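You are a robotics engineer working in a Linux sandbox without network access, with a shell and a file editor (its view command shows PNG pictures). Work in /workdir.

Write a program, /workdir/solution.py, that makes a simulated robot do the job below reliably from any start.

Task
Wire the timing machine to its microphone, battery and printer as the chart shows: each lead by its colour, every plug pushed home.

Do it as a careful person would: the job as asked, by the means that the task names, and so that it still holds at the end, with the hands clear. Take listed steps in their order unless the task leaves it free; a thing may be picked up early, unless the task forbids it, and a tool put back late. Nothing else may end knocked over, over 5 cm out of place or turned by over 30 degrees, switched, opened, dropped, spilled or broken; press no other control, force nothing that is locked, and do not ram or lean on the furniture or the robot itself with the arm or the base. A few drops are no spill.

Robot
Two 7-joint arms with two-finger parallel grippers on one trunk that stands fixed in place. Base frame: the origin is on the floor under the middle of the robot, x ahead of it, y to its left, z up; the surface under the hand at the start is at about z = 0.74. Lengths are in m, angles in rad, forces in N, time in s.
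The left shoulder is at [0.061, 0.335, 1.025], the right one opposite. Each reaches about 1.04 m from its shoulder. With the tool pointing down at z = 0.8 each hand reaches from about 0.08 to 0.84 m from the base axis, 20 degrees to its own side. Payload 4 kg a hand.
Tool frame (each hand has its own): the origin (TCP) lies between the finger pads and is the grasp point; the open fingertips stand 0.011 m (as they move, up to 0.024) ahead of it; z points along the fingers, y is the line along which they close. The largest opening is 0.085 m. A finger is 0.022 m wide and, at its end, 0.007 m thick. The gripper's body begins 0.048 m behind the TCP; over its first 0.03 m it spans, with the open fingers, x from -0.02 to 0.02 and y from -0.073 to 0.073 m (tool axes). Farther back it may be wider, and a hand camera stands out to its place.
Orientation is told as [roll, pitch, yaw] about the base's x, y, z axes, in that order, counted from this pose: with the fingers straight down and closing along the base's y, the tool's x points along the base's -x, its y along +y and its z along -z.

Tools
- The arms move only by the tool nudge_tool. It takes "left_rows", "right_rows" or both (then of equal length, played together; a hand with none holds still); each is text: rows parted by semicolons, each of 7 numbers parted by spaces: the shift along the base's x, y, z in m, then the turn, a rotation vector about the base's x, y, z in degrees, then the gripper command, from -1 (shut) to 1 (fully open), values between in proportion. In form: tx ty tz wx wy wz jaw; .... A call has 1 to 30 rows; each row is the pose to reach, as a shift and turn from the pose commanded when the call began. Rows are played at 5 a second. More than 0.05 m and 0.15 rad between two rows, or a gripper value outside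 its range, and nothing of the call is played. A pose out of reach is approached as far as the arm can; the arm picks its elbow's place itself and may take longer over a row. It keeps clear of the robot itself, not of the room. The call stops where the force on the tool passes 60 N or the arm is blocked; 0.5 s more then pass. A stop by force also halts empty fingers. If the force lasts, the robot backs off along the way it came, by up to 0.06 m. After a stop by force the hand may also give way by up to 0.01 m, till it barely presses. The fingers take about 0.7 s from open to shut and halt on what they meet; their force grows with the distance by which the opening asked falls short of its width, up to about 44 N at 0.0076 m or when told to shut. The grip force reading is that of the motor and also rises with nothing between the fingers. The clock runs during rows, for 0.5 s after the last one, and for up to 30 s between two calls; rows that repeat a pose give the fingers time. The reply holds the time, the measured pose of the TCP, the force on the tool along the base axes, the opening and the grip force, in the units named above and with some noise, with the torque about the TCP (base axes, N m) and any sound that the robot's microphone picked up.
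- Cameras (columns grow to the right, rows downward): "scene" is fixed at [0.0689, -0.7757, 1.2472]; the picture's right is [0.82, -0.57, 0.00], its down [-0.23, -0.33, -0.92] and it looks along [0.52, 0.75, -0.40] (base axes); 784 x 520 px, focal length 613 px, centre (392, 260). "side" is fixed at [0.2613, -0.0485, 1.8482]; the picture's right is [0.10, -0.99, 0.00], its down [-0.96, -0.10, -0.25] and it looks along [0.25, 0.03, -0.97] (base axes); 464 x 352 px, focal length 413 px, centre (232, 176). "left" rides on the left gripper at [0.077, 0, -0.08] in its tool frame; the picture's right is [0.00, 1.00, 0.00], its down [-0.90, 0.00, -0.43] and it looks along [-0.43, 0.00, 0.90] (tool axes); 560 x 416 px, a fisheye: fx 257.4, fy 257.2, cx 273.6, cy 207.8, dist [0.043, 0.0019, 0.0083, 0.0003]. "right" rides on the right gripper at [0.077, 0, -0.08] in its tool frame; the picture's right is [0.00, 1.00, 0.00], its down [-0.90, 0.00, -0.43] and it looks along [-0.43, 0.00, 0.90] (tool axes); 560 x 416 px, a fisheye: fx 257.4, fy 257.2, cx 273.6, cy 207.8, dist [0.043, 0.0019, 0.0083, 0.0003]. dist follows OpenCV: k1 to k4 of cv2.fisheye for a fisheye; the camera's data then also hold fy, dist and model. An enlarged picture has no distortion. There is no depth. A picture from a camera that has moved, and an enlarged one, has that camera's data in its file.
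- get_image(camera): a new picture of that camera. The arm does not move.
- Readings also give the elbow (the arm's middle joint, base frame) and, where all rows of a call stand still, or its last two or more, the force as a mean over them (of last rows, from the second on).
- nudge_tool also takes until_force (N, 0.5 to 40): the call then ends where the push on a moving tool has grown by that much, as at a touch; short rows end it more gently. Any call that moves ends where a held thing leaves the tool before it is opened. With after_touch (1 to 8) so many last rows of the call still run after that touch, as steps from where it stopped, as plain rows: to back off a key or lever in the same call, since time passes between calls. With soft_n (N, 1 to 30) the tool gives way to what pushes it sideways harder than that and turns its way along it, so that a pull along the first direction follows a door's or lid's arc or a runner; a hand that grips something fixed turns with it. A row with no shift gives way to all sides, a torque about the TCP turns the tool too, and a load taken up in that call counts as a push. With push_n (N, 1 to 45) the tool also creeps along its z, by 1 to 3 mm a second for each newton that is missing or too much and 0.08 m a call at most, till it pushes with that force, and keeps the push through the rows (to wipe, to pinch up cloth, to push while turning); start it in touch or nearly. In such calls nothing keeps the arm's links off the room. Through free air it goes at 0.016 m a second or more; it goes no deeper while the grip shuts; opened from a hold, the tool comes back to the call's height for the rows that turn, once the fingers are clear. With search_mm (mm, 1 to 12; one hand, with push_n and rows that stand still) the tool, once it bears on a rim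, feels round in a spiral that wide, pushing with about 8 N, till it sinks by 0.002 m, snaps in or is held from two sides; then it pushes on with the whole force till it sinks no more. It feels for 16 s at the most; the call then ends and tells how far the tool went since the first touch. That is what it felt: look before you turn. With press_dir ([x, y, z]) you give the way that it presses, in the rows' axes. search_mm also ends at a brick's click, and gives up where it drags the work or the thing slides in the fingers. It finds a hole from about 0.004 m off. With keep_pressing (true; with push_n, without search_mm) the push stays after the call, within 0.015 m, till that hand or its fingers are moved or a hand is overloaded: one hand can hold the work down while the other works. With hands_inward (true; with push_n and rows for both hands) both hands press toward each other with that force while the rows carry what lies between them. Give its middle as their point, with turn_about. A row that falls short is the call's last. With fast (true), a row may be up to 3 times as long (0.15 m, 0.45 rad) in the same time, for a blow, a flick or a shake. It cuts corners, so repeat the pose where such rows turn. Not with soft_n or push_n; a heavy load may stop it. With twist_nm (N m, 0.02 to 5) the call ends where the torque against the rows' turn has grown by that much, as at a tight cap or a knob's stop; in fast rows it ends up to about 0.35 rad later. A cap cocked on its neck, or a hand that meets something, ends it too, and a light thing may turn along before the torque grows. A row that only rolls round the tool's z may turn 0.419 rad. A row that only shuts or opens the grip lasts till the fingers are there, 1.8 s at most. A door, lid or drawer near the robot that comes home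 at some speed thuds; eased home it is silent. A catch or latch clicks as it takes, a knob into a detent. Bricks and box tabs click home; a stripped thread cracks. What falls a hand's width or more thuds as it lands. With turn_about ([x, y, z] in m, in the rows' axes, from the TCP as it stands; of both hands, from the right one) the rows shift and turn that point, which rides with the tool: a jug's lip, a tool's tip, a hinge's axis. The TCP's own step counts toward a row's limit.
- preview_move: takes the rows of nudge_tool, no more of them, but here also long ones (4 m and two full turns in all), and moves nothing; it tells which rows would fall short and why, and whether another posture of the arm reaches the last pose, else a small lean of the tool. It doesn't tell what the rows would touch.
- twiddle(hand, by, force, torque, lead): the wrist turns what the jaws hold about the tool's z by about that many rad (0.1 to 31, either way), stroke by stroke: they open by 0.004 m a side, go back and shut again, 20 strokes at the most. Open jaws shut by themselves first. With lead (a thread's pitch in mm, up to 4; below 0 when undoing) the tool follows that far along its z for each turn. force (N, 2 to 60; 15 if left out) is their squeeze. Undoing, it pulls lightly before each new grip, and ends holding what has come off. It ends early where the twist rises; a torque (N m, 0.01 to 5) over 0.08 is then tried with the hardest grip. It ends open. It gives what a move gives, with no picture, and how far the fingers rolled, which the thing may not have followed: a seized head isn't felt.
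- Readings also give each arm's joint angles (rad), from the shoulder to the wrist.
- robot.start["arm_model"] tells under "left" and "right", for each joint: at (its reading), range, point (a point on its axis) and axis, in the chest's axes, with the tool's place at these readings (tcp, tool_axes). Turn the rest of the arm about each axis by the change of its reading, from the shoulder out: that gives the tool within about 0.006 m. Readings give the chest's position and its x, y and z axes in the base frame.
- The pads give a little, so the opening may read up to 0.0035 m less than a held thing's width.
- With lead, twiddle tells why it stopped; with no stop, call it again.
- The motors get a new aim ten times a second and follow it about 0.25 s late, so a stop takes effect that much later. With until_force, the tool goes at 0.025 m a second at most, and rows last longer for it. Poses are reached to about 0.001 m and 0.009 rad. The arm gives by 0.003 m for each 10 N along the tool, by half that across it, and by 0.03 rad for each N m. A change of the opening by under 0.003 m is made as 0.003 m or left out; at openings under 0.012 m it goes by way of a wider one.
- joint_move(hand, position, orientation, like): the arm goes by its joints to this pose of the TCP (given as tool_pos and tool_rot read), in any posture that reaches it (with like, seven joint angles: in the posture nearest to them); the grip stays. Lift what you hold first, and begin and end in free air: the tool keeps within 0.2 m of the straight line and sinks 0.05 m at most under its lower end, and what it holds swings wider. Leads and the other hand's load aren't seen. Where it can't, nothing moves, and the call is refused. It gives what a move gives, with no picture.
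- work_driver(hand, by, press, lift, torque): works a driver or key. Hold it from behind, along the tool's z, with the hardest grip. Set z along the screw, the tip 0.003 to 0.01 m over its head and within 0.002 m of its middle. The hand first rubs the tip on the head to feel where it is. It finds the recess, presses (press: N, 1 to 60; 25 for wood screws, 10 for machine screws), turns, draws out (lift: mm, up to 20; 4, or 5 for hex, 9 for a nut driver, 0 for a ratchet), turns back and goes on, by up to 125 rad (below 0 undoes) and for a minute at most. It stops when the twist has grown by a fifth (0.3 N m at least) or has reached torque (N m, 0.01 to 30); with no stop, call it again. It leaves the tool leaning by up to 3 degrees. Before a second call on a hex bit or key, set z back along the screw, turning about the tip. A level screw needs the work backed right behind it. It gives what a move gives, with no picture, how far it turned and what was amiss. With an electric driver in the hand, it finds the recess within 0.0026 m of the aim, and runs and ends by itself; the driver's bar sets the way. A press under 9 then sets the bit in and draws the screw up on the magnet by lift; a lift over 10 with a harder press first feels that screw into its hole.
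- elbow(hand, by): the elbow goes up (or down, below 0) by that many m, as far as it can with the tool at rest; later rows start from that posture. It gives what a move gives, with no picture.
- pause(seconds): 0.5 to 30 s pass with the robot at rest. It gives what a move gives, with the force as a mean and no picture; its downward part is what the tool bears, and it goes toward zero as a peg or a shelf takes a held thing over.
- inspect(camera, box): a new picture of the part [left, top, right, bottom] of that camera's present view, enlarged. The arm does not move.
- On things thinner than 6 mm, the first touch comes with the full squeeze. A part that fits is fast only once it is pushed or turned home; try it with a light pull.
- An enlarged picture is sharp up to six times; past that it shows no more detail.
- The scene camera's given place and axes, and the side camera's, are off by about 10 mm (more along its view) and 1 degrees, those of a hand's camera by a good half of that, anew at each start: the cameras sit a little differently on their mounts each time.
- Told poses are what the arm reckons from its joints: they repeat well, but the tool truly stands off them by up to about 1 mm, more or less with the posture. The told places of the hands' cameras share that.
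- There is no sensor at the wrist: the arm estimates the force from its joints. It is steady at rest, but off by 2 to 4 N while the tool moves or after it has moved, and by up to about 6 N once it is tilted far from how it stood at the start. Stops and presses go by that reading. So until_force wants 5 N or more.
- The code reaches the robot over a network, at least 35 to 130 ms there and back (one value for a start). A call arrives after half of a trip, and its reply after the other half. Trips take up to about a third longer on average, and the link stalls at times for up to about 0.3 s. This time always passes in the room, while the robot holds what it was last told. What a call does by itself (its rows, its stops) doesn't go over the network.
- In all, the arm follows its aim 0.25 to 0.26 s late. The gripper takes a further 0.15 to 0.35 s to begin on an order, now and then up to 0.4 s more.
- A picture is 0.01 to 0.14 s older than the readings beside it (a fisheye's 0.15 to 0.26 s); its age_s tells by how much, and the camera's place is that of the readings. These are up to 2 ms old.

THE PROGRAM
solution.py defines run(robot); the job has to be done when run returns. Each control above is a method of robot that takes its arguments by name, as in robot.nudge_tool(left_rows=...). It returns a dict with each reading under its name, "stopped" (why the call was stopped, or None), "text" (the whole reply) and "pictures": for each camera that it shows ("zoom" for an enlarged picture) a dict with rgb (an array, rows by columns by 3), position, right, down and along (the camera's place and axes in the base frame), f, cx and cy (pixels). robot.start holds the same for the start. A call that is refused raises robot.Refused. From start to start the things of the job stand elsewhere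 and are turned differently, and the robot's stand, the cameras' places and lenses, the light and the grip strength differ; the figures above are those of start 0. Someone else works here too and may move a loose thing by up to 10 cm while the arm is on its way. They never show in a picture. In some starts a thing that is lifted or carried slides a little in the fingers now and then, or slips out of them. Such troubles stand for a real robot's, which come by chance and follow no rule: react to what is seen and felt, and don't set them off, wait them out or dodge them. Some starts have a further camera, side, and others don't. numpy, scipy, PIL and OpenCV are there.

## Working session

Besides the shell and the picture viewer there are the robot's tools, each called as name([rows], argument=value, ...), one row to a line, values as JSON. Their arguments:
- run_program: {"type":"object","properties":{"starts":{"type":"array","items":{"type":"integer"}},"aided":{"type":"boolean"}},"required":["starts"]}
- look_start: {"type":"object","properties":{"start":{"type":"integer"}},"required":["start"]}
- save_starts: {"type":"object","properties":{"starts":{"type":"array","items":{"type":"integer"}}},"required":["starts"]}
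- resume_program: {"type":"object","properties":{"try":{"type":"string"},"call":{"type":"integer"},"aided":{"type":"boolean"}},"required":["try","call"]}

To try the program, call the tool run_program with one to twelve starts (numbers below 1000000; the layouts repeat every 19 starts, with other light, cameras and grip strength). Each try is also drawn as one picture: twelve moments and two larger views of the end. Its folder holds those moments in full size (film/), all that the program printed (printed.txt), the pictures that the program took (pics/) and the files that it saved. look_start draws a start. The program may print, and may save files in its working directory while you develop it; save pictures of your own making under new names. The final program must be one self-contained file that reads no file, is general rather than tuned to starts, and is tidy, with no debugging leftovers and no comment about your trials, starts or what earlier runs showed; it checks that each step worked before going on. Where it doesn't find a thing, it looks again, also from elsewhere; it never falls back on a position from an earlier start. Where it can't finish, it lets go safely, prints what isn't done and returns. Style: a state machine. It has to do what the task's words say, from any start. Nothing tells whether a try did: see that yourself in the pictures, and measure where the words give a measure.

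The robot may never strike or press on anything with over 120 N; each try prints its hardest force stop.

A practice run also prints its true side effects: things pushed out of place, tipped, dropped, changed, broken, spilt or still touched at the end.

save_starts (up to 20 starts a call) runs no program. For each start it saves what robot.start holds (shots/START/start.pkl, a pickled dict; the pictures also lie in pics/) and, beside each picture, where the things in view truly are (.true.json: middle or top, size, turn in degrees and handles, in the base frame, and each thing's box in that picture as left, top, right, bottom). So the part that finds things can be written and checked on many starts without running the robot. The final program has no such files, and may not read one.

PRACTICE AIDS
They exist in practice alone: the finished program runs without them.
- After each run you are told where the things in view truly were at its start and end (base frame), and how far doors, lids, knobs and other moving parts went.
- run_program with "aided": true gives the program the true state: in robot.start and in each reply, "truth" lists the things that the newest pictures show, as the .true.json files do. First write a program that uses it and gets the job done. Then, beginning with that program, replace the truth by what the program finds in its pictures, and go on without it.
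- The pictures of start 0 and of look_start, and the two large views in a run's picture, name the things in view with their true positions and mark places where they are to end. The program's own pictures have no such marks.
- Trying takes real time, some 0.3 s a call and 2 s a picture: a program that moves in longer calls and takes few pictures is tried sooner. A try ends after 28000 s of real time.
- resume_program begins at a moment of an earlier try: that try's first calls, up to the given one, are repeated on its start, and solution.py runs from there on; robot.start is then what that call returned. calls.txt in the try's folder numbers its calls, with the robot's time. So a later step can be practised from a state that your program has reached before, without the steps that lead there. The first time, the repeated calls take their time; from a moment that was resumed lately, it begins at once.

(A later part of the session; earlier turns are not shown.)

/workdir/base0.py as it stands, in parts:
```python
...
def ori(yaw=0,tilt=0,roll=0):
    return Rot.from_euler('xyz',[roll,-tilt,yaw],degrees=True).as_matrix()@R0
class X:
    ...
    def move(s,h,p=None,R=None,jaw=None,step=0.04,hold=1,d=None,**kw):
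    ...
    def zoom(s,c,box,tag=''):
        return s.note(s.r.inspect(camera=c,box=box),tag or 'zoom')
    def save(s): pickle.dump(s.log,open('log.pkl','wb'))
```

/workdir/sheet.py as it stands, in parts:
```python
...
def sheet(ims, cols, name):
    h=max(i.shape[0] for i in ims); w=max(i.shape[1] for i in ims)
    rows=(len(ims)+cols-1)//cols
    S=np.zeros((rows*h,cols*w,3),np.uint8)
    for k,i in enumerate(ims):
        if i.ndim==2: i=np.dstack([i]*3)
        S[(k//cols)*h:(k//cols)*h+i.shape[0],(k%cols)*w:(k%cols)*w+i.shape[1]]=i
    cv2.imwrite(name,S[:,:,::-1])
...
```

```bash
cd /workdir; ls runs/002_start0 runs/002_start0/*/; cut -c1-400 runs/002_start0/printed.txt | head -70; cat runs/002_start0/calls.txt | head -20
```

```text
runs/002_start0:
calls.txt
film
film.png
log.pkl
pics
printed.txt
solution.py

runs/002_start0/film/:
00_0s.png
01_6s.png
02_6s.png
03_12s.png
04_18s.png
05_18s.png
06_24s.png
07_24s.png
08_29s.png
09_36s.png
10_36s.png
11_40s.png

runs/002_start0/pics/:
000_left.json
000_left.png
000_right.json
000_right.png
000_scene.json
000_scene.png
000_side.json
000_side.png
003_right.json
003_right.png
004_zoom.json
004_zoom.png
009_right.json
009_right.png
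010_zoom.json
010_zoom.png
015_right.json
015_right.png
016_zoom.json
016_zoom.png
022_left.json
022_left.png
023_zoom.json
023_zoom.png
028_left.json
028_left.png
029_zoom.json
029_zoom.png
034_right.json
034_right.png
035_zoom.json
035_zoom.png
037_right.json
037_right.png
038_zoom.json
038_zoom.png
042_left.json
042_left.png
043_zoom.json
043_zoom.png
045_left.json
045_left.png
046_zoom.json
046_zoom.png
048_zoom.json
048_zoom.png
['stopped', 'text', 'time_s', 'left_tool_pos', 'left_tool_rot', 'left_contact_force', 'left_moment', 'left_finger_gap', 'left_grip_force', 'left_joint angles', 'left_elbow', 'right_tool_pos', 'right_tool_rot', 'right_contact_force', 'right_moment', 'right_finger_gap', 'right_grip_force', 'right_joint angles', 'right_elbow', 'chest position', 'chest axes', 'truth', 'pictures', 'arm_model'] ['Refuse
[{'name': 'yellow lead', 'centre': [0.413, 0.278, 0.743], 'corners': [[0.365, 0.253, 0.742], [0.487, 0.233, 0.746], [0.49, 0.317, 0.746], [0.363, 0.309, 0.742]], 'top_z': 0.747}, {'name': 'yellow plug', 'centre': [0.522, 0.316, 0.746], 'size': [0.013, 0.013, 0.068], 'yaw': -92.0, 'tilt': 90, 'foot_top_z': [0.74, 0.753]}, {'name': 'yellow plug', 'centre': [0.519, 0.232, 0.746], 'size': [0.013, 0.01
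time_s: 2.4
left_tool_pos: [0.4213, 0.1838, 1.1499]
left_tool_rot: [-0.002, 0.0, -0.002]
left_contact_force: [0.1, -0.5, 1.7]
left_moment: [0.12, -0.1, 0.13]
left_finger_gap: 0.0852
left_grip_force: 0.1
left_joint angles: [0.112, 0.199, -0.349, 1.314, 0.066, 1.637, 2.693]
left_elbow: [0.1412, 0.327, 1.4378]
right_tool_pos: [0.5796, -0.2908, 0.8601]
right_tool_rot: [0.005, -0.436, -0.005]
right_contact_force: [-0.4, 1.7, 0.0]
right_moment: [-0.27, -0.07, -0.06]
right_finger_gap: 0.0852
right_grip_force: 0.0
right_joint angles: [-0.194, 0.546, -0.401, 1.986, 0.906, 0.316, 2.203]
right_elbow: [0.2719, -0.3771, 1.3851]
right joints allow a turn about the tool's z of: [6.283, -1.222]
chest position: [0.0, 0.0001, 1.0248]
chest axes: [[1.0, 0.0, 0.0], [0.0, 1.0, 0.0], [0.0, 0.0, 1.0]]
['stopped', 'text', 'time_s', 'left_tool_pos', 'left_tool_rot', 'left_contact_force', 'left_moment', 'left_finger_gap', 'left_grip_force', 'left_joint angles', 'left_elbow', 'right_tool_pos', 'right_tool_rot', 'right_contact_force', 'right_moment', 'right_finger_gap', 'right_grip_force', 'right_joint angles', 'right_elbow', "right joints allow a turn about the tool's z of", 'chest position', 'ches
taken
['stopped', 'text', 'taken', 'truth', 'pictures']
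2.53 times; it has an f, cx and cy of its own {'position': array([ 0.4965, -0.2906,  0.841 ]), 'right': array([-0.0046,  1.    , -0.003 ]), 'down': array([0.6382, 0.0052, 0.7699]), 'along': array([ 0.7699,  0.0016, -0.6382]), 'f': 651.4, 'cx': 260.2, 'cy': 374.9, 'age_s': 0.194, 'rgb': (560, 560, 3)}
time_s: 6.4
left_tool_pos: [0.4213, 0.1837, 1.1499]
left_tool_rot: [-0.002, 0.0, -0.002]
left_contact_force: [-0.9, -0.4, -0.4]
left_moment: [0.11, -0.2, -0.01]
left_finger_gap: 0.0852
left_grip_force: 0.0
left_joint angles: [0.112, 0.201, -0.349, 1.314, 0.066, 1.637, 2.693]
left_elbow: [0.1421, 0.327, 1.4379]
right_tool_pos: [0.5801, -0.1599, 0.8599]
right_tool_rot: [0.0, -0.436, -0.002]
right_contact_force: [0.6, 0.9, 1.8]
right_moment: [0.01, 0.12, 0.03]
right_finger_gap: 0.0852
right_grip_force: 0.0
right_joint angles: [0.183, 0.59, -0.328, 1.876, 0.923, 0.452, 1.922]
right_elbow: [0.2889, -0.2931, 1.376]
right joints allow a turn about the tool's z of: [6.283, -1.396]
chest position: [0.0, 0.0001, 1.0248]
chest axes: [[1.0, 0.0001, 0.0], [-0.0001, 1.0, 0.0], [0.0, 0.0, 1.0]]
['stopped', 'text', 'time_s', 'left_tool_pos', 'left_tool_rot', 'left_contact_force', 'left_moment', 'left_finger_gap', 'left_grip_force', 'left_joint angles', 'left_elbow', 'right_tool_pos', 'right_tool_rot', 'right_contact_force', 'right_moment', 'right_finger_gap', 'right_grip_force', 'right_joint angles', 'right_elbow', "right joints allow a turn about the tool's z of", 'chest position', 'ches
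taken
['stopped', 'text', 'taken', 'truth', 'pictures']
2.53 times; it has an f, cx and cy of its own {'position': array([ 0.4964, -0.1618,  0.8405]), 'right': array([-0.0053,  1.    ,  0.0013]), 'down': array([0.6342, 0.0024, 0.7731]), 'along': array([ 0.7731,  0.0049, -0.6343]), 'f': 651.4, 'cx': 260.2, 'cy': 374.9, 'age_s': 0.212, 'rgb': (560, 560, 3)}
time_s: 10.3
left_tool_pos: [0.4213, 0.1837, 1.1498]
left_tool_rot: [-0.002, 0.0, -0.002]
left_contact_force: [-0.7, -1.6, 0.2]
left_moment: [0.18, -0.17, -0.04]
left_finger_gap: 0.0852
left_grip_force: 0.0
left_joint angles: [0.112, 0.201, -0.349, 1.314, 0.066, 1.637, 2.693]
left_elbow: [0.1421, 0.327, 1.4379]
right_tool_pos: [0.5806, 0.0008, 0.8592]
right_tool_rot: [-0.004, -0.436, 0.003]
right_contact_force: [1.7, 2.3, 1.2]
right_moment: [-0.31, 0.2, -0.19]
right_finger_gap: 0.0852
right_grip_force: 0.1
right_joint angles: [0.482, 0.745, -0.367, 1.564, 0.878, 0.714, 1.789]
right_elbow: [0.3138, -0.204, 1.3359]
right joints allow a turn about the tool's z of: [6.283, -1.396]
chest position: [0.0, 0.0001, 1.0248]
chest axes: [[1.0, 0.0001, 0.0], [-0.0001, 1.0, 0.0], [0.0, 0.0, 1.0]]
1 2.4 s nudge_tool
2 3.5 s nudge_tool
3 3.6 s get_image
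4 3.6 s inspect
5 4.8 s nudge_tool
6 6.4 s nudge_tool
7 7.5 s nudge_tool
8 7.6 s get_image
9 7.6 s inspect
10 8.8 s nudge_tool
11 10.3 s nudge_tool
12 11.5 s nudge_tool
13 11.6 s get_image
14 11.6 s inspect
15 12.8 s nudge_tool
16 15.3 s nudge_tool
17 18.0 s nudge_tool
18 19.1 s nudge_tool
19 19.2 s get_image
20 19.3 s inspect
```

View /workdir/runs/002_start0/film.png

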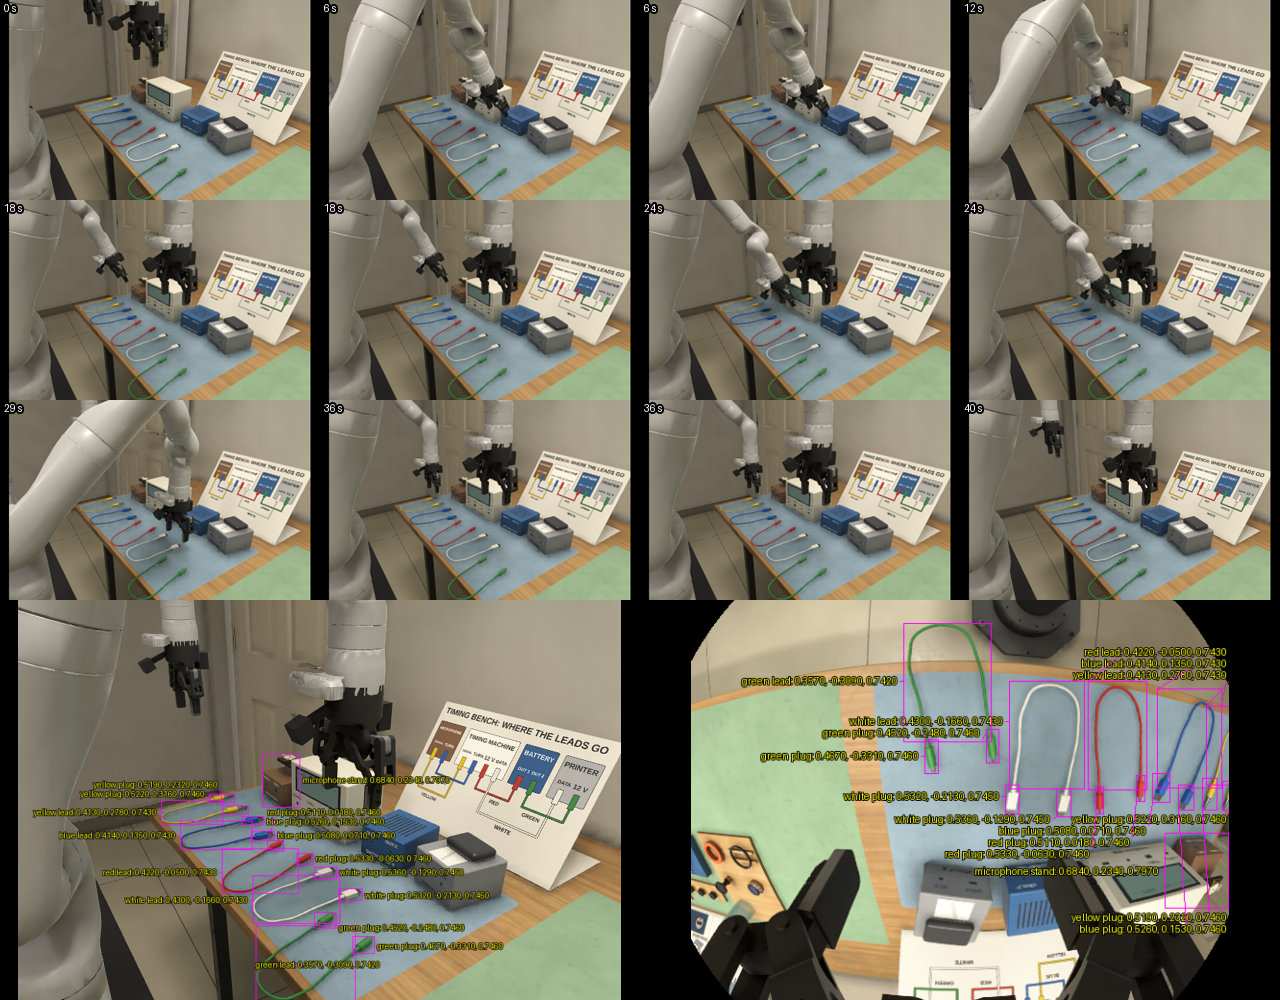

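```bash
cd /workdir; cat > show.py <<'E'
import sys,cv2,numpy as np,glob
from sheet import sheet
# show.py out cols rot files...
out,cols,rot=sys.argv[1],int(sys.argv[2]),int(sys.argv[3])
ims=[]
for f in sys.argv[4:]:
    im=cv2.imread(f)[:,:,::-1]
    if rot: im=im[::-1,::-1]
    im=im.copy(); cv2.putText(im,f.split('/')[-1][:-4],(5,15),0,0.5,(255,0,0),1); ims.append(im)
sheet(ims,cols,out)
E
P=runs/002_start0/pics; python3 show.py v/a.png 3 1 $P/003_right.png $P/009_right.png $P/015_right.png $P/022_left.png $P/028_left.png $P/034_right.png;  python3 show.py v/b.png 3 1 $P/0{04,10,16,23,29,35,38,43,46}_zoom.png
```

```text
(no output)
```

View /workdir/v/a.png

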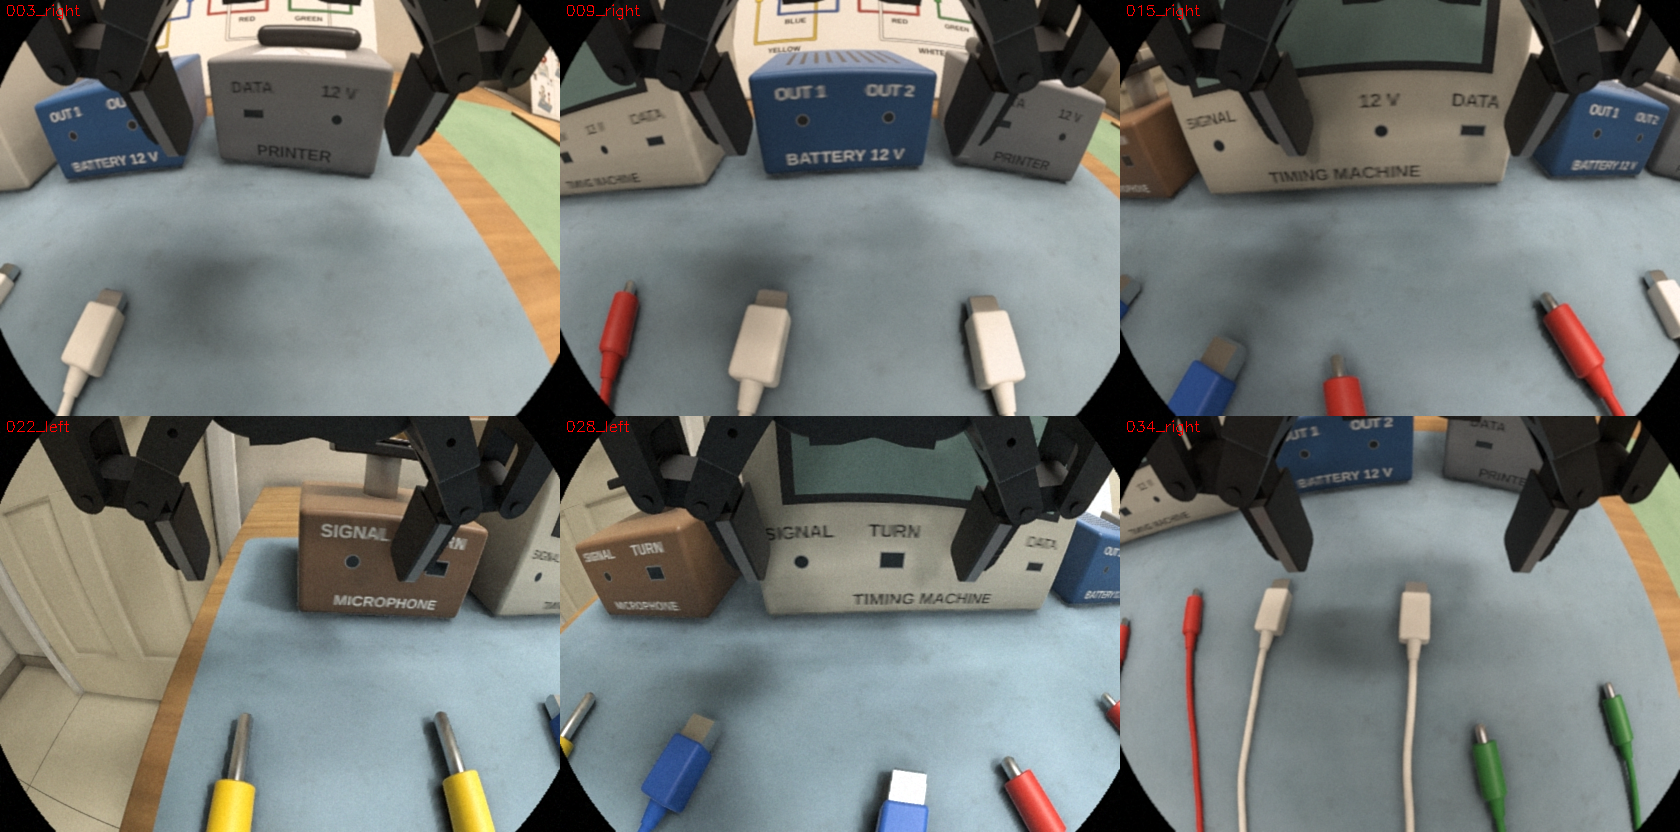

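View /workdir/v/b.png

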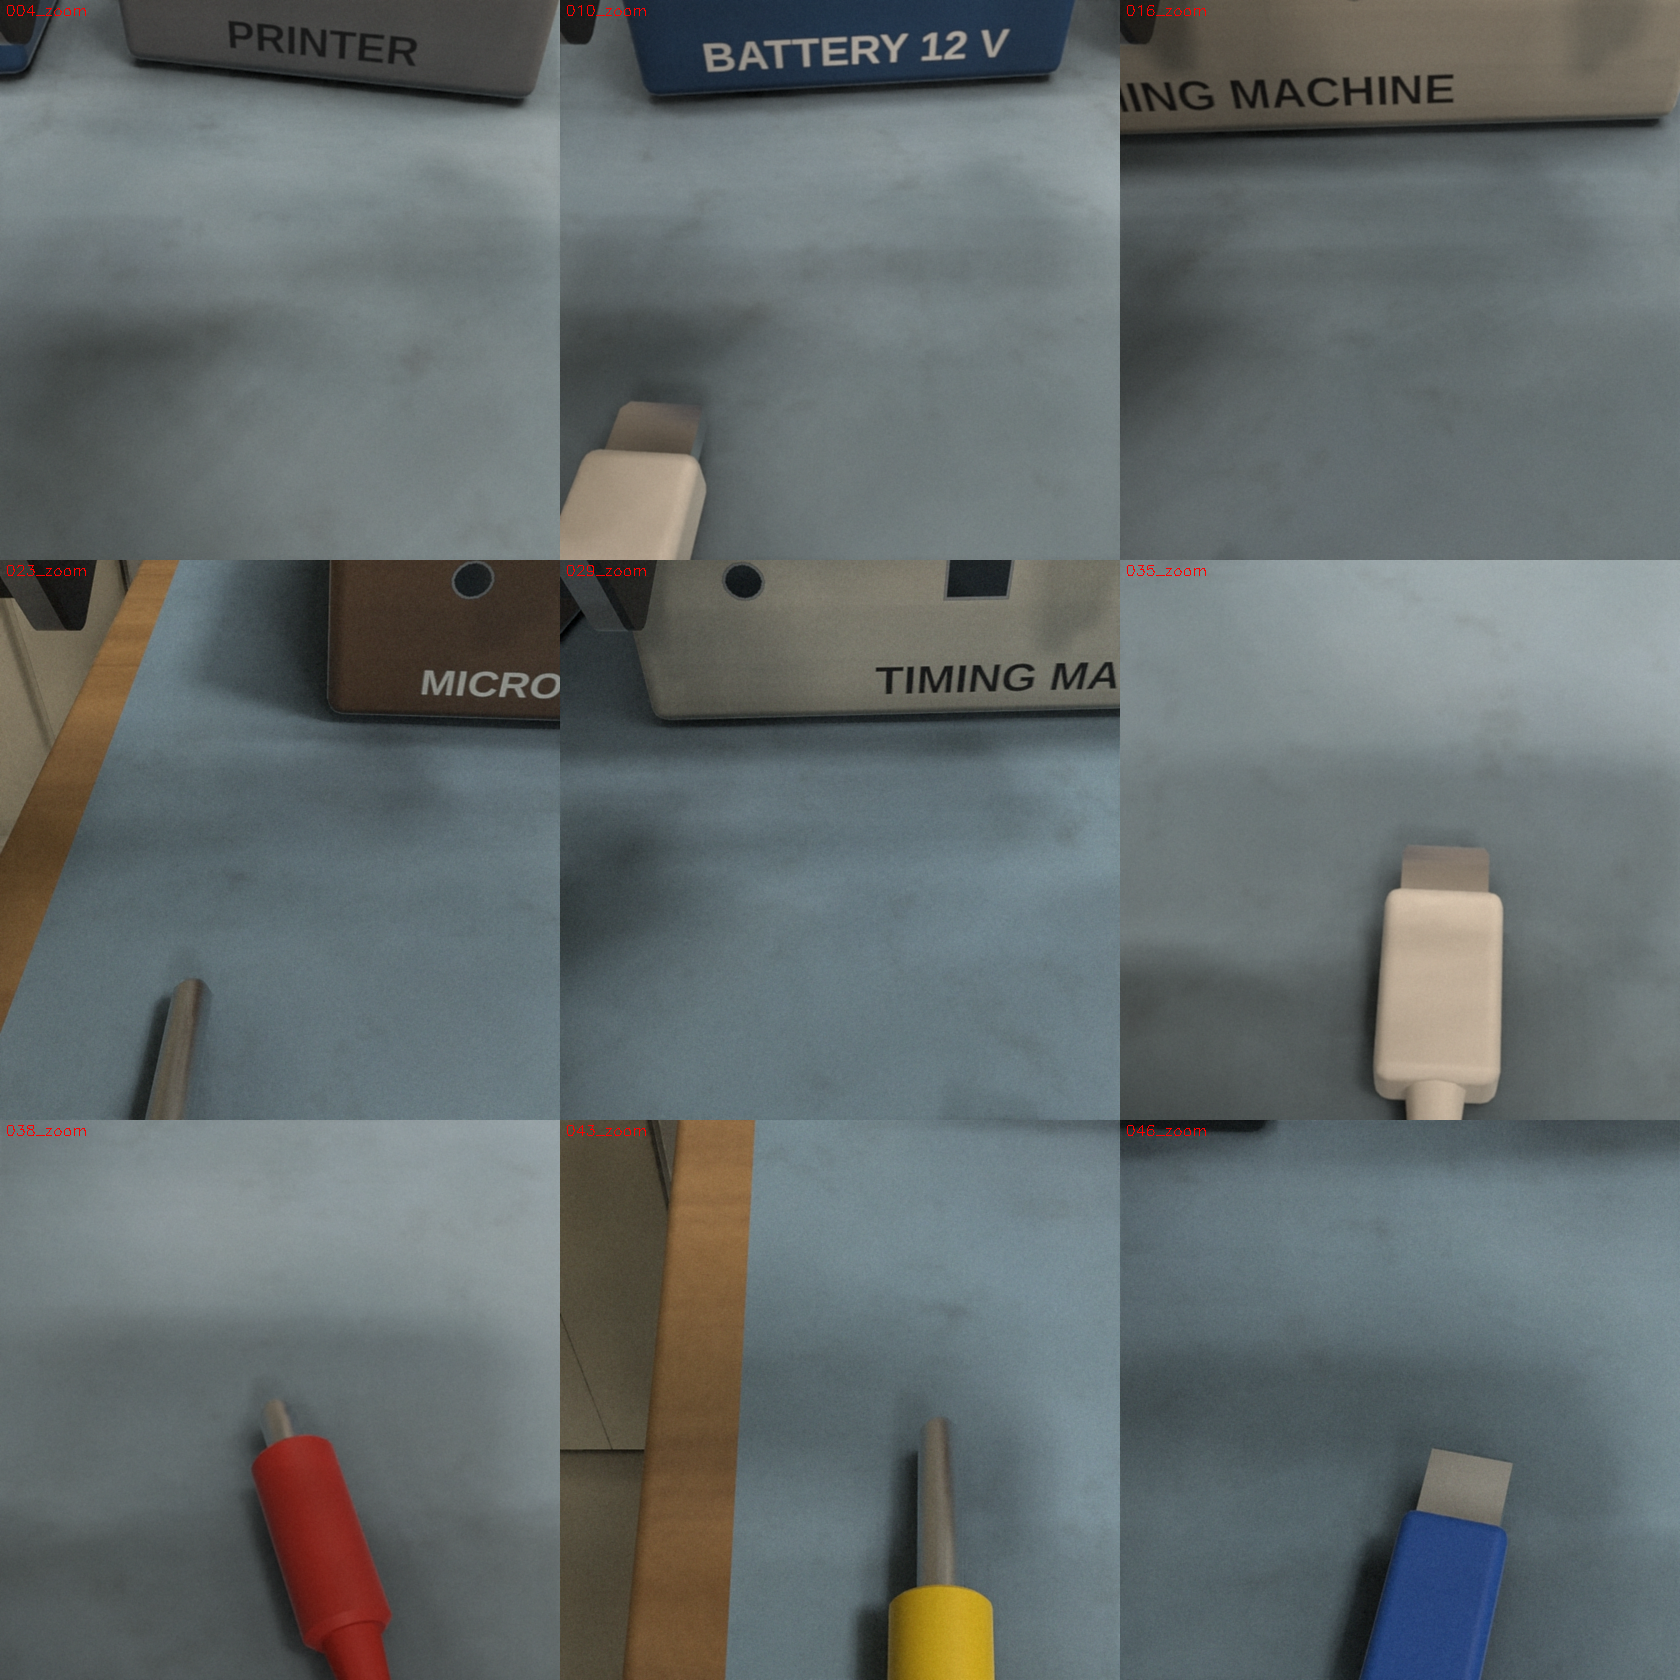

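View /workdir/runs/002_start0/pics/048_zoom.png

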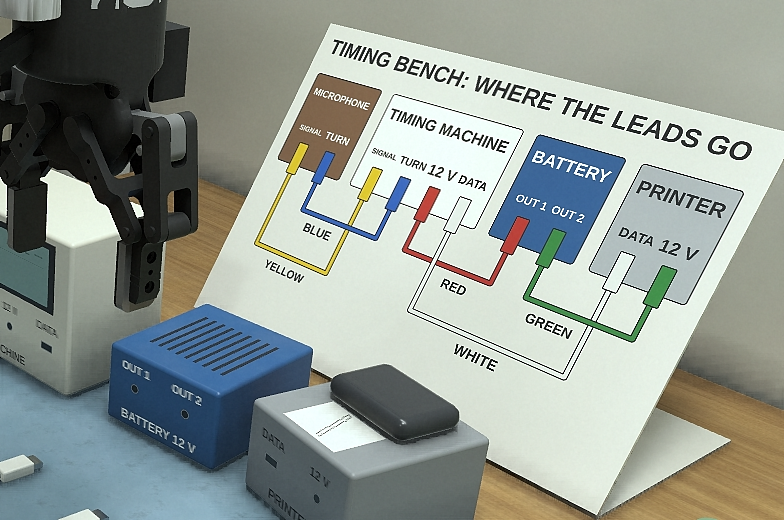

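```bash
cd /workdir; cat >> base0.py <<'E'
def project(p,X):
    X=np.asarray(X,float); Rm=np.array([p['right'],p['down'],p['along']]); c=(X-p['position'])@Rm.T
    if p.get('model')=='fisheye':
        r=np.hypot(c[...,0],c[...,1]); t=np.arctan2(r,c[...,2]); k=p['dist']; t2=t*t
        s=t*(1+t2*(k[0]+t2*(k[1]+t2*(k[2]+t2*k[3]))))/np.maximum(r,1e-12)
        return np.stack([p['f']*s*c[...,0]+p['cx'],p['fy']*s*c[...,1]+p['cy']],-1)
    return np.stack([p['f']*c[...,0]/c[...,2]+p['cx'],p['f']*c[...,1]/c[...,2]+p['cy']],-1)
E
cat base0.py > solution.py; cat >> solution.py <<'E'
def run(robot):
    x=X(robot)
    devs={'right':[('printer',0.655,-0.30),('battery',0.655,-0.158),('machine',0.64,0.03)],'left':[('mic',0.628,0.237),('machine',0.64,0.05)]}
    for h in ('right','left'):
        for name,fx,fy in devs[h]:
            c=np.array([fx,fy,0.775])
            views=[(0,20,0,0.10,0.075),(25,25,0,0.11,0.075),(-25,25,0,0.11,0.075),(0,5,0,0.10,0.09),(0,30,0,0.07,0.06),(0,15,15,0.10,0.09),(0,15,-15,0.10,0.09)]
            for yaw,tilt,roll,back,up in views:
                a=np.radians(yaw)
                p=c+[-back*np.cos(a),-back*np.sin(a),up]
                r=x.move(h,p,ori(yaw,tilt,roll),hold=2)
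                if r['stopped']: print(r['text'])
                pic=x.pic(h,name)['pictures'][h]
                w=0.11 if name=='machine' else 0.065
                uv=project(pic,[c+[0,a*w,b*0.035] for a in(-1,1) for b in(-1,1)])
                box=[int(v) for v in (*uv.min(0),*uv.max(0))]
                x.zoom(h,box,name)
        x.move(h,[0.5,-0.1 if h=='right' else 0.1,0.86],ori(0,0))
        for jaw in (1,0.3,-0.3,-0.7,-1):
            r=x.move(h,jaw=jaw,hold=5); print(jaw,r[h+'_finger_gap'],r[h+'_grip_force'])
            x.pic(h,'fingers')
            x.zoom(h,[150,230,400,400],'fingers')
        x.move(h,[0.45,-0.4 if h=='right' else 0.4,1.0],ori(0,0),jaw=1)
    x.save()
E
```

```text
(no output)
```

run_program(starts=[0])

```text
start 0: the program ran to its end; ended at 104 s after 139 calls; force stops 0; side effects: none; picture: runs/003_start0/film.png
truly, at the start (base frame, m): yellow lead middle [0.413, 0.278, 0.743]; yellow plug middle [0.522, 0.316, 0.746], turned -92.0 degrees; yellow plug middle [0.519, 0.232, 0.746], turned -92.0 degrees; blue lead middle [0.414, 0.135, 0.743]; blue plug middle [0.526, 0.153, 0.746], turned -103.0 degrees; blue plug middle [0.508, 0.071, 0.746], turned -103.0 degrees; red lead middle [0.422, -0.05, 0.743]; red plug middle [0.511, 0.018, 0.746], turned -74.0 degrees; red plug middle [0.533, -0.063, 0.746], turned -74.0 degrees; white lead middle [0.43, -0.166, 0.743]; white plug middle [0.536, -0.129, 0.745], turned -93.0 degrees; white plug middle [0.532, -0.213, 0.745], turned -93.0 degrees; green lead middle [0.357, -0.309, 0.742]; green plug middle [0.452, -0.248, 0.746], turned -80.0 degrees; green plug middle [0.467, -0.331, 0.746], turned -80.0 degrees; battery pack middle [0.714, -0.152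, 0.775], turned -84.0 degrees
truly, at the end (base frame, m): yellow lead middle [0.413, 0.278, 0.743]; yellow plug middle [0.522, 0.316, 0.746], turned -92.0 degrees; yellow plug middle [0.519, 0.232, 0.746], turned -92.0 degrees; blue lead middle [0.414, 0.135, 0.743]; blue plug middle [0.526, 0.153, 0.746], turned -103.0 degrees; blue plug middle [0.508, 0.071, 0.746], turned -103.0 degrees; red lead middle [0.422, -0.05, 0.743]; red plug middle [0.511, 0.018, 0.746], turned -74.0 degrees; red plug middle [0.533, -0.063, 0.746], turned -74.0 degrees; white lead middle [0.43, -0.166, 0.743]; white plug middle [0.536, -0.129, 0.745], turned -93.0 degrees; white plug middle [0.532, -0.213, 0.745], turned -93.0 degrees; green lead middle [0.357, -0.309, 0.742]; green plug middle [0.452, -0.248, 0.746], turned -80.0 degrees; green plug middle [0.467, -0.331, 0.746], turned -80.0 degrees; strip printer middle [0.718, -0.305, 0.787], turned -101.0 degrees
1 0.0852 0.0
0.3 0.0552 0.0
-0.3 0.0304 0.1
-0.7 0.0132 0.0
-1 0.0 32.6
1 0.0852 0.0
0.3 0.0552 0.1
-0.3 0.0304 0.1
-0.7 0.0124 0.0
-1 0.0 31.9
```

```bash
cd /workdir; P=runs/003_start0/pics; Z=($(ls $P/*_zoom.png)); echo ${#Z[@]}; python3 show.py v/a.png 3 1 ${Z[0]} ${Z[1]} ${Z[7]} ${Z[14]} ${Z[26]} ${Z[33]}; R=($(ls $P/*_right.png)); python3 show.py v/b.png 3 1 ${Z[21]} ${Z[23]} ${Z[24]} ${R[22]} ${R[24]} ${R[25]}
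```

```text
45
```

View /workdir/v/a.png

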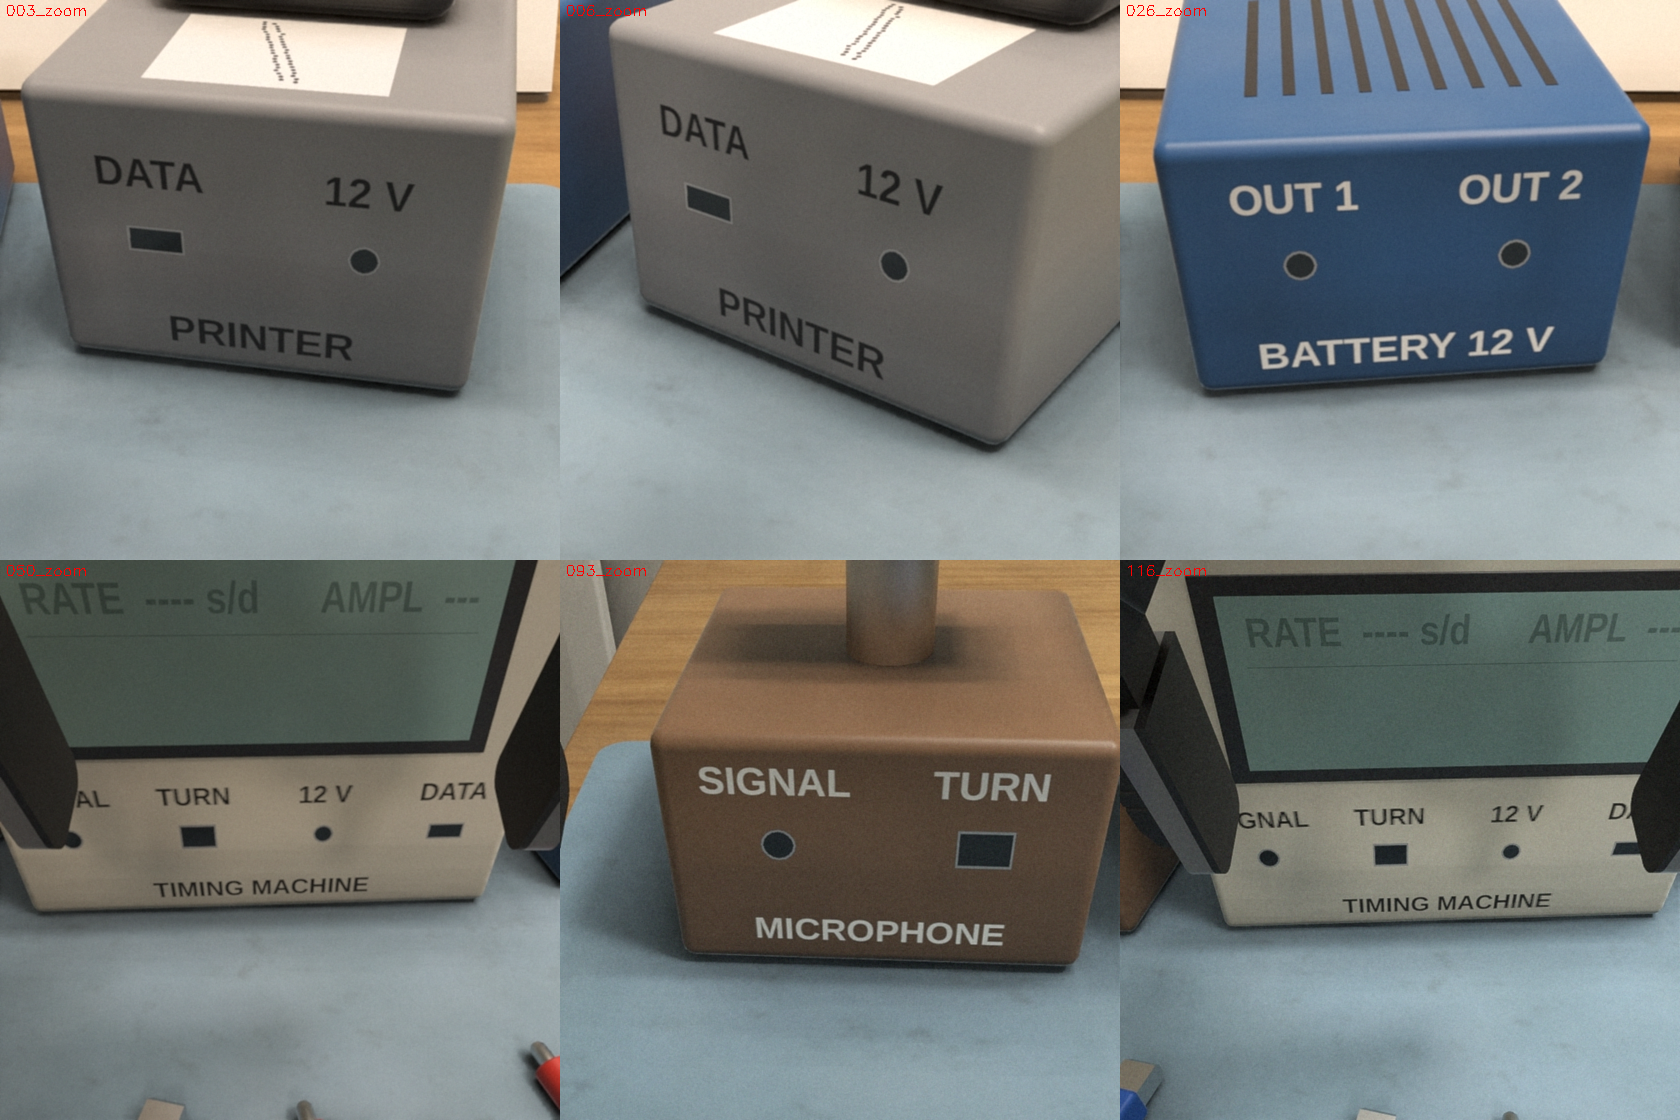

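View /workdir/v/b.png

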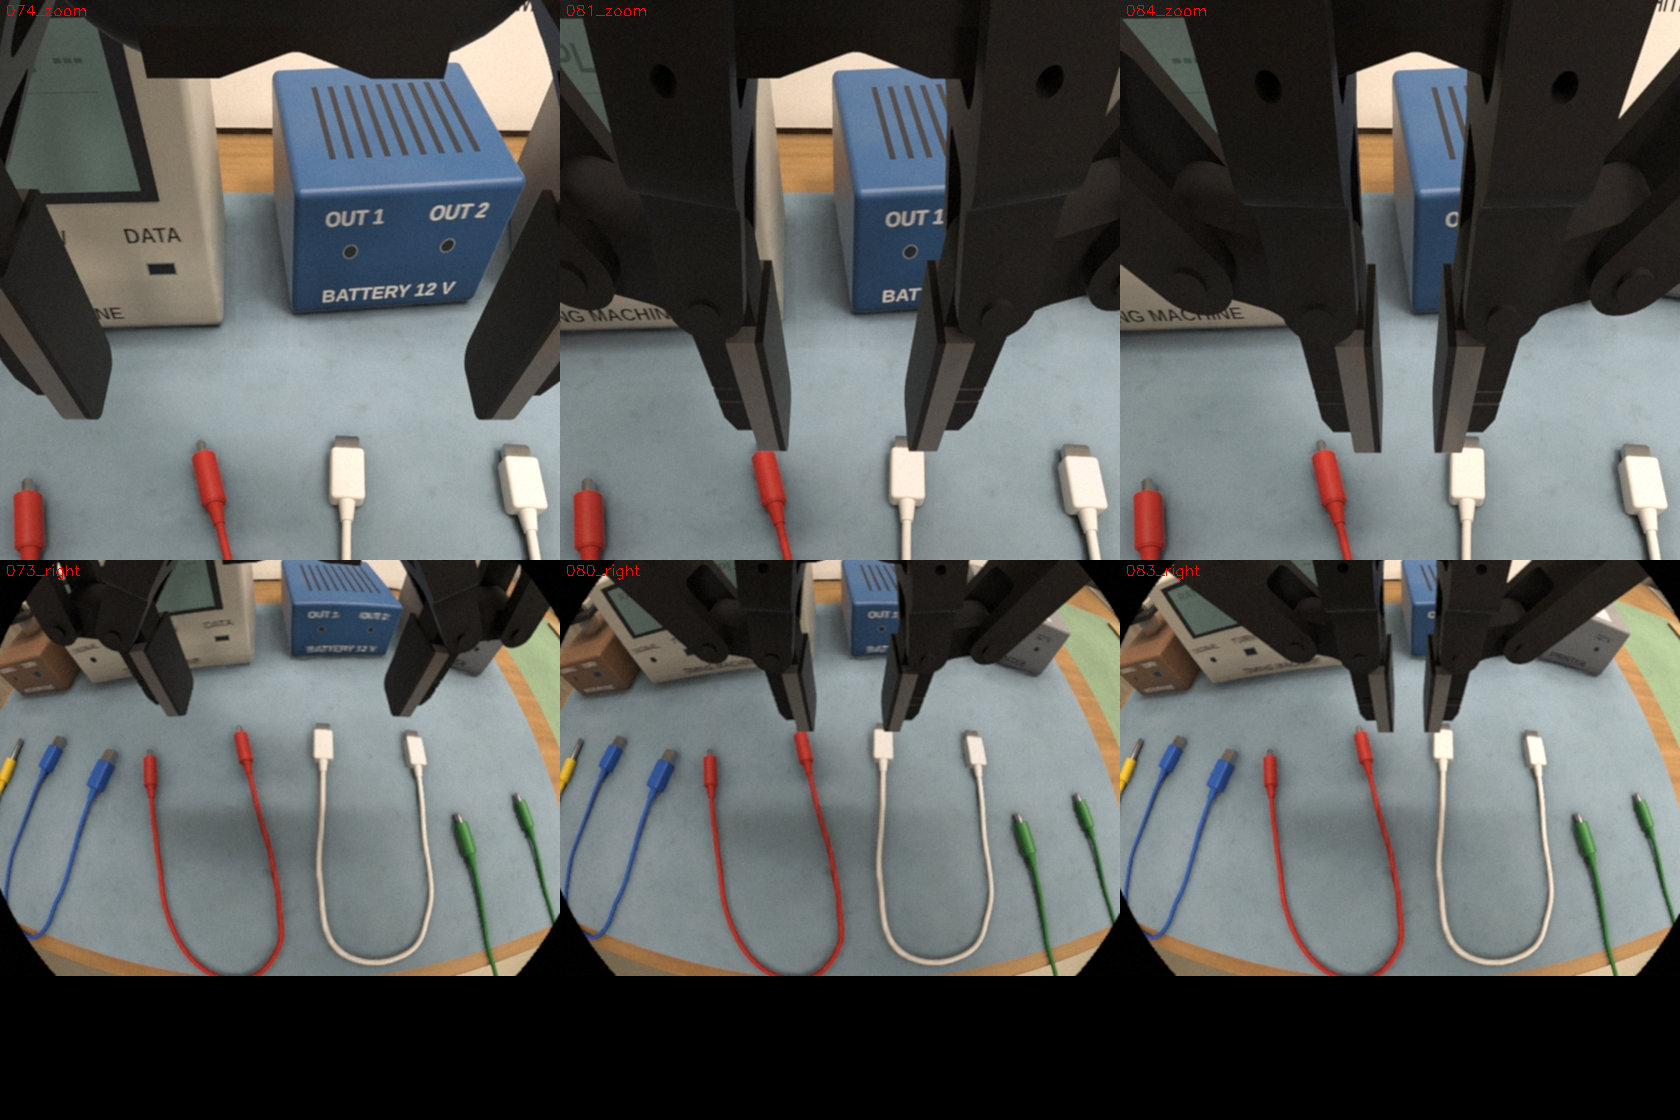

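```bash
cd /workdir; cat > ba0.py <<'E'
import pickle,numpy as np,cv2
from scipy.optimize import least_squares
from scipy.spatial.transform import Rotation as Rot
from base0 import project
from sheet import sheet
log=pickle.load(open('runs/003_start0/log.pkl','rb'))
V=[];h=None
for tag,r in log:
    if 'pictures' in r and tag not in('move','fingers'):
        if 'zoom' in r['pictures']: V.append((h,tag,r['pictures']['zoom']))
        else: h=list(r['pictures'])[0]
front={'printer':(0.660,-0.294,-11),'battery':(0.654,-0.158,6),'machine':(0.64,0.04,2),'mic':(0.628,0.237,-3)}
def corr(p,d):
    q=dict(p); Rm=np.array([p['right'],p['down'],p['along']])
    q['position']=p['position']+d[:3]@Rm
    Rm=Rot.from_rotvec(d[3:]).as_matrix().T@Rm
    q['right'],q['down'],q['along']=Rm; return q
S=0.00025
def grid(f,w=0.11):
    a=np.radians(f[2]); u=np.array([np.sin(a),-np.cos(a),0])
    U,Z=np.meshgrid(np.arange(-w,w,S),np.arange(0.075,-0.005,-S))
    return np.array([f[0],f[1],0.74])+U[...,None]*u+Z[...,None]*[0,0,1]
def rect(p,G):
    uv=project(p,G).astype(np.float32); return cv2.remap(p['rgb'],uv[...,0],uv[...,1],cv2.INTER_CUBIC),uv
D={'left':np.zeros(6),'right':np.zeros(6)}
for it in range(2):
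    obs=[];pts=[];pn=[]
    for name in front:
        G=grid(front[name]); vs=[(i,v) for i,v in enumerate(V) if v[1]==name]
        R=[rect(corr(v[2],D[v[0]]),G) for i,v in vs]
        g=[cv2.cvtColor(r[0],cv2.COLOR_RGB2GRAY).astype(np.float32) for r in R]
        g=[cv2.GaussianBlur(a,(0,0),1) for a in g]
        m=np.zeros(g[0].shape,np.uint8); w=int((0.07 if name=='machine' else 0.045)/S); m[45:275,440-w:440+w]=255
        if name=='machine': m[:55]=0
        cs=cv2.goodFeaturesToTrack(g[0],60,0.05,12,mask=m)[:,0].astype(int)
        for c in cs:
            t=g[0][c[1]-20:c[1]+21,c[0]-30:c[0]+31]; o=[]
            for k,(i,v) in enumerate(vs):
                sr=45 if it==0 else 10
                pad=cv2.copyMakeBorder(g[k],80,80,80,80,0)
                res=cv2.matchTemplate(pad[80+c[1]-20-sr:80+c[1]+21+sr,80+c[0]-30-sr:80+c[0]+31+sr],t,cv2.TM_CCOEFF_NORMED)
                _,mx,_,l=cv2.minMaxLoc(res)
                if mx<0.88 or min(l)==0 or max(l)==2*sr: continue
                f=lambda a,b,c_:0.5*(a-c_)/(a-2*b+c_)
                x=c[0]+l[0]-sr+f(*res[l[1],l[0]-1:l[0]+2]); y=c[1]+l[1]-sr+f(*res[l[1]-1:l[1]+2,l[0]])
                uv=[cv2.getRectSubPix(R[k][1][...,j].copy(),(1,1),(float(x),float(y)))[0,0] for j in(0,1)]
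                o.append((i,len(pts),*uv))
            if len(o)>=4: obs+=o; pts.append(G[c[1],c[0]]); pn.append(name)
    obs=np.array(obs); pts=np.array(pts); pn=np.array(pn); print(len(pts),len(obs))
    vi=obs[:,0].astype(int); pi=obs[:,1].astype(int)
    def tri(x):
        A=np.zeros((len(pts),3,3));b=np.zeros((len(pts),3)); cams={}
        for i in np.unique(vi):
            q=cams[i]=corr(V[i][2],x[:6] if V[i][0]=='left' else x[6:]); s=vi==i
            d=np.c_[(obs[s,2]-q['cx'])/q['f'],(obs[s,3]-q['cy'])/q['f'],np.ones(s.sum())]@np.array([q['right'],q['down'],q['along']]); d/=np.linalg.norm(d,axis=1)[:,None]
            M=np.eye(3)-d[:,:,None]*d[:,None,:]; np.add.at(A,pi[s],M); np.add.at(b,pi[s],M@q['position'])
        return np.linalg.solve(A,b[...,None])[...,0],cams
    def res(x):
        P,cams=tri(x); out=np.zeros((len(obs),2))
        for i,q in cams.items():
            s=vi==i; out[s]=project(q,P[pi[s]])-obs[s,2:]
        return out.ravel()
    s=least_squares(res,np.r_[D['left'],D['right']],loss='soft_l1',x_scale=0.01,diff_step=None)
    D={'left':s.x[:6],'right':s.x[6:]}; print((s.x*1000).round(2),np.median(abs(s.fun)))
    P,cams=tri(s.x)
    for name in front:
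        Q=P[pn==name]; 
        for _ in range(3):
            k=np.polyfit(Q[:,1],Q[:,0],1); e=Q[:,0]-np.polyval(k,Q[:,1]); Q=Q[abs(e)<2.5*e.std()]
        front[name]=(np.polyval(k,front[name][1]),front[name][1],-np.degrees(np.arctan(k[0]))); print(name,front[name],e.std())
r=s.fun.reshape(-1,2)
for i in np.unique(vi): print(V[i][:2],np.median(r[vi==i],0).round(2),round(V[i][2]['f']))
ims=[]
for name in front:
    G=grid(front[name]); ims.append(np.median([rect(corr(v[2],D[v[0]]),G)[0] for v in V if v[1]==name],0).astype(np.uint8))
sheet(ims,2,'v/a.png'); pickle.dump((D,front,ims),open('cal0.pkl','wb'))
E
time python3 ba0.py
```

```text
224 1665
[  6.64   4.32   7.25 -10.93   6.23  -1.65   2.01   1.43  11.46   5.41
  -6.58   0.99] 0.4115634461098807
printer (np.float64(0.6582595690977583), -0.294, np.float64(-11.195570894605574)) 1.6224881578861265e-05
battery (np.float64(0.6541555615405632), -0.158, np.float64(5.868824924105707)) 1.6749394084483164e-05
machine (np.float64(0.6330769881646703), 0.04, np.float64(2.5868727509859757)) 0.00018549783606551593
mic (np.float64(0.626347590551116), 0.237, np.float64(-2.9613217073971376)) 7.46572484989468e-05
227 1970
[ 6.6   4.86  6.57 -8.14  6.97 -2.27  1.8   1.58 11.81  5.16 -7.64 -0.73] 0.45991372820415677
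printer (np.float64(0.6582970984384153), -0.294, np.float64(-11.258464319701432)) 3.541956335882266e-05
battery (np.float64(0.6541014395042908), -0.158, np.float64(5.84376751333182)) 1.9339708380346727e-05
machine (np.float64(0.632545963635903), 0.04, np.float64(2.9776059545375224)) 2.75765302853387e-05
mic (np.float64(0.6263900970422799), 0.237, np.float64(-2.939991403621)) 4.593809745223424e-05
('right', 'printer') [0.13 0.66] 885
('right', 'printer') [ 0.59 -1.23] 1014
('right', 'printer') [0.29 1.29] 1005
('right', 'printer') [ 0.03 -0.36] 882
('right', 'printer') [ 0.57 -0.38] 763
('right', 'printer') [-1.57  0.3 ] 914
('right', 'printer') [0.56 0.13] 906
('right', 'battery') [-0.52  0.69] 884
('right', 'battery') [ 0.33 -1.34] 1007
('right', 'battery') [-0.09  0.23] 1005
('right', 'battery') [1.01 0.4 ] 876
('right', 'battery') [ 0.27 -0.13] 764
('right', 'battery') [0.09 0.12] 906
('right', 'battery') [-0.78 -0.05] 904
('right', 'machine') [-0.87  0.81] 523
('right', 'machine') [ 1.77 -0.17] 585
('right', 'machine') [ 0.24 -1.05] 546
('right', 'machine') [-0.49 -0.1 ] 522
('right', 'machine') [-0.83  0.33] 452
('right', 'machine') [-0.14 -0.1 ] 529
('right', 'machine') [-1.09  0.37] 532
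('left', 'mic') [ 0.06 -0.83] 884
('left', 'mic') [-0.75  1.98] 1011
('left', 'mic') [-0.16 -0.94] 1003
('left', 'mic') [-0.4   0.54] 880
('left', 'mic') [-0.28 -0.41] 772
('left', 'mic') [ 1.14 -0.4 ] 906
('left', 'mic') [-0.48 -0.15] 910
('left', 'machine') [0.28 0.09] 525
('left', 'machine') [-0.82  0.34] 584
('left', 'machine') [-0.57 -1.4 ] 580
('left', 'machine') [0.85 0.87] 519
('left', 'machine') [0.51 0.12] 453
('left', 'machine') [0.65 0.18] 530
('left', 'machine') [ 0.31 -0.16] 525
real	0m5.410s
user	0m6.072s
sys	0m0.400s
```

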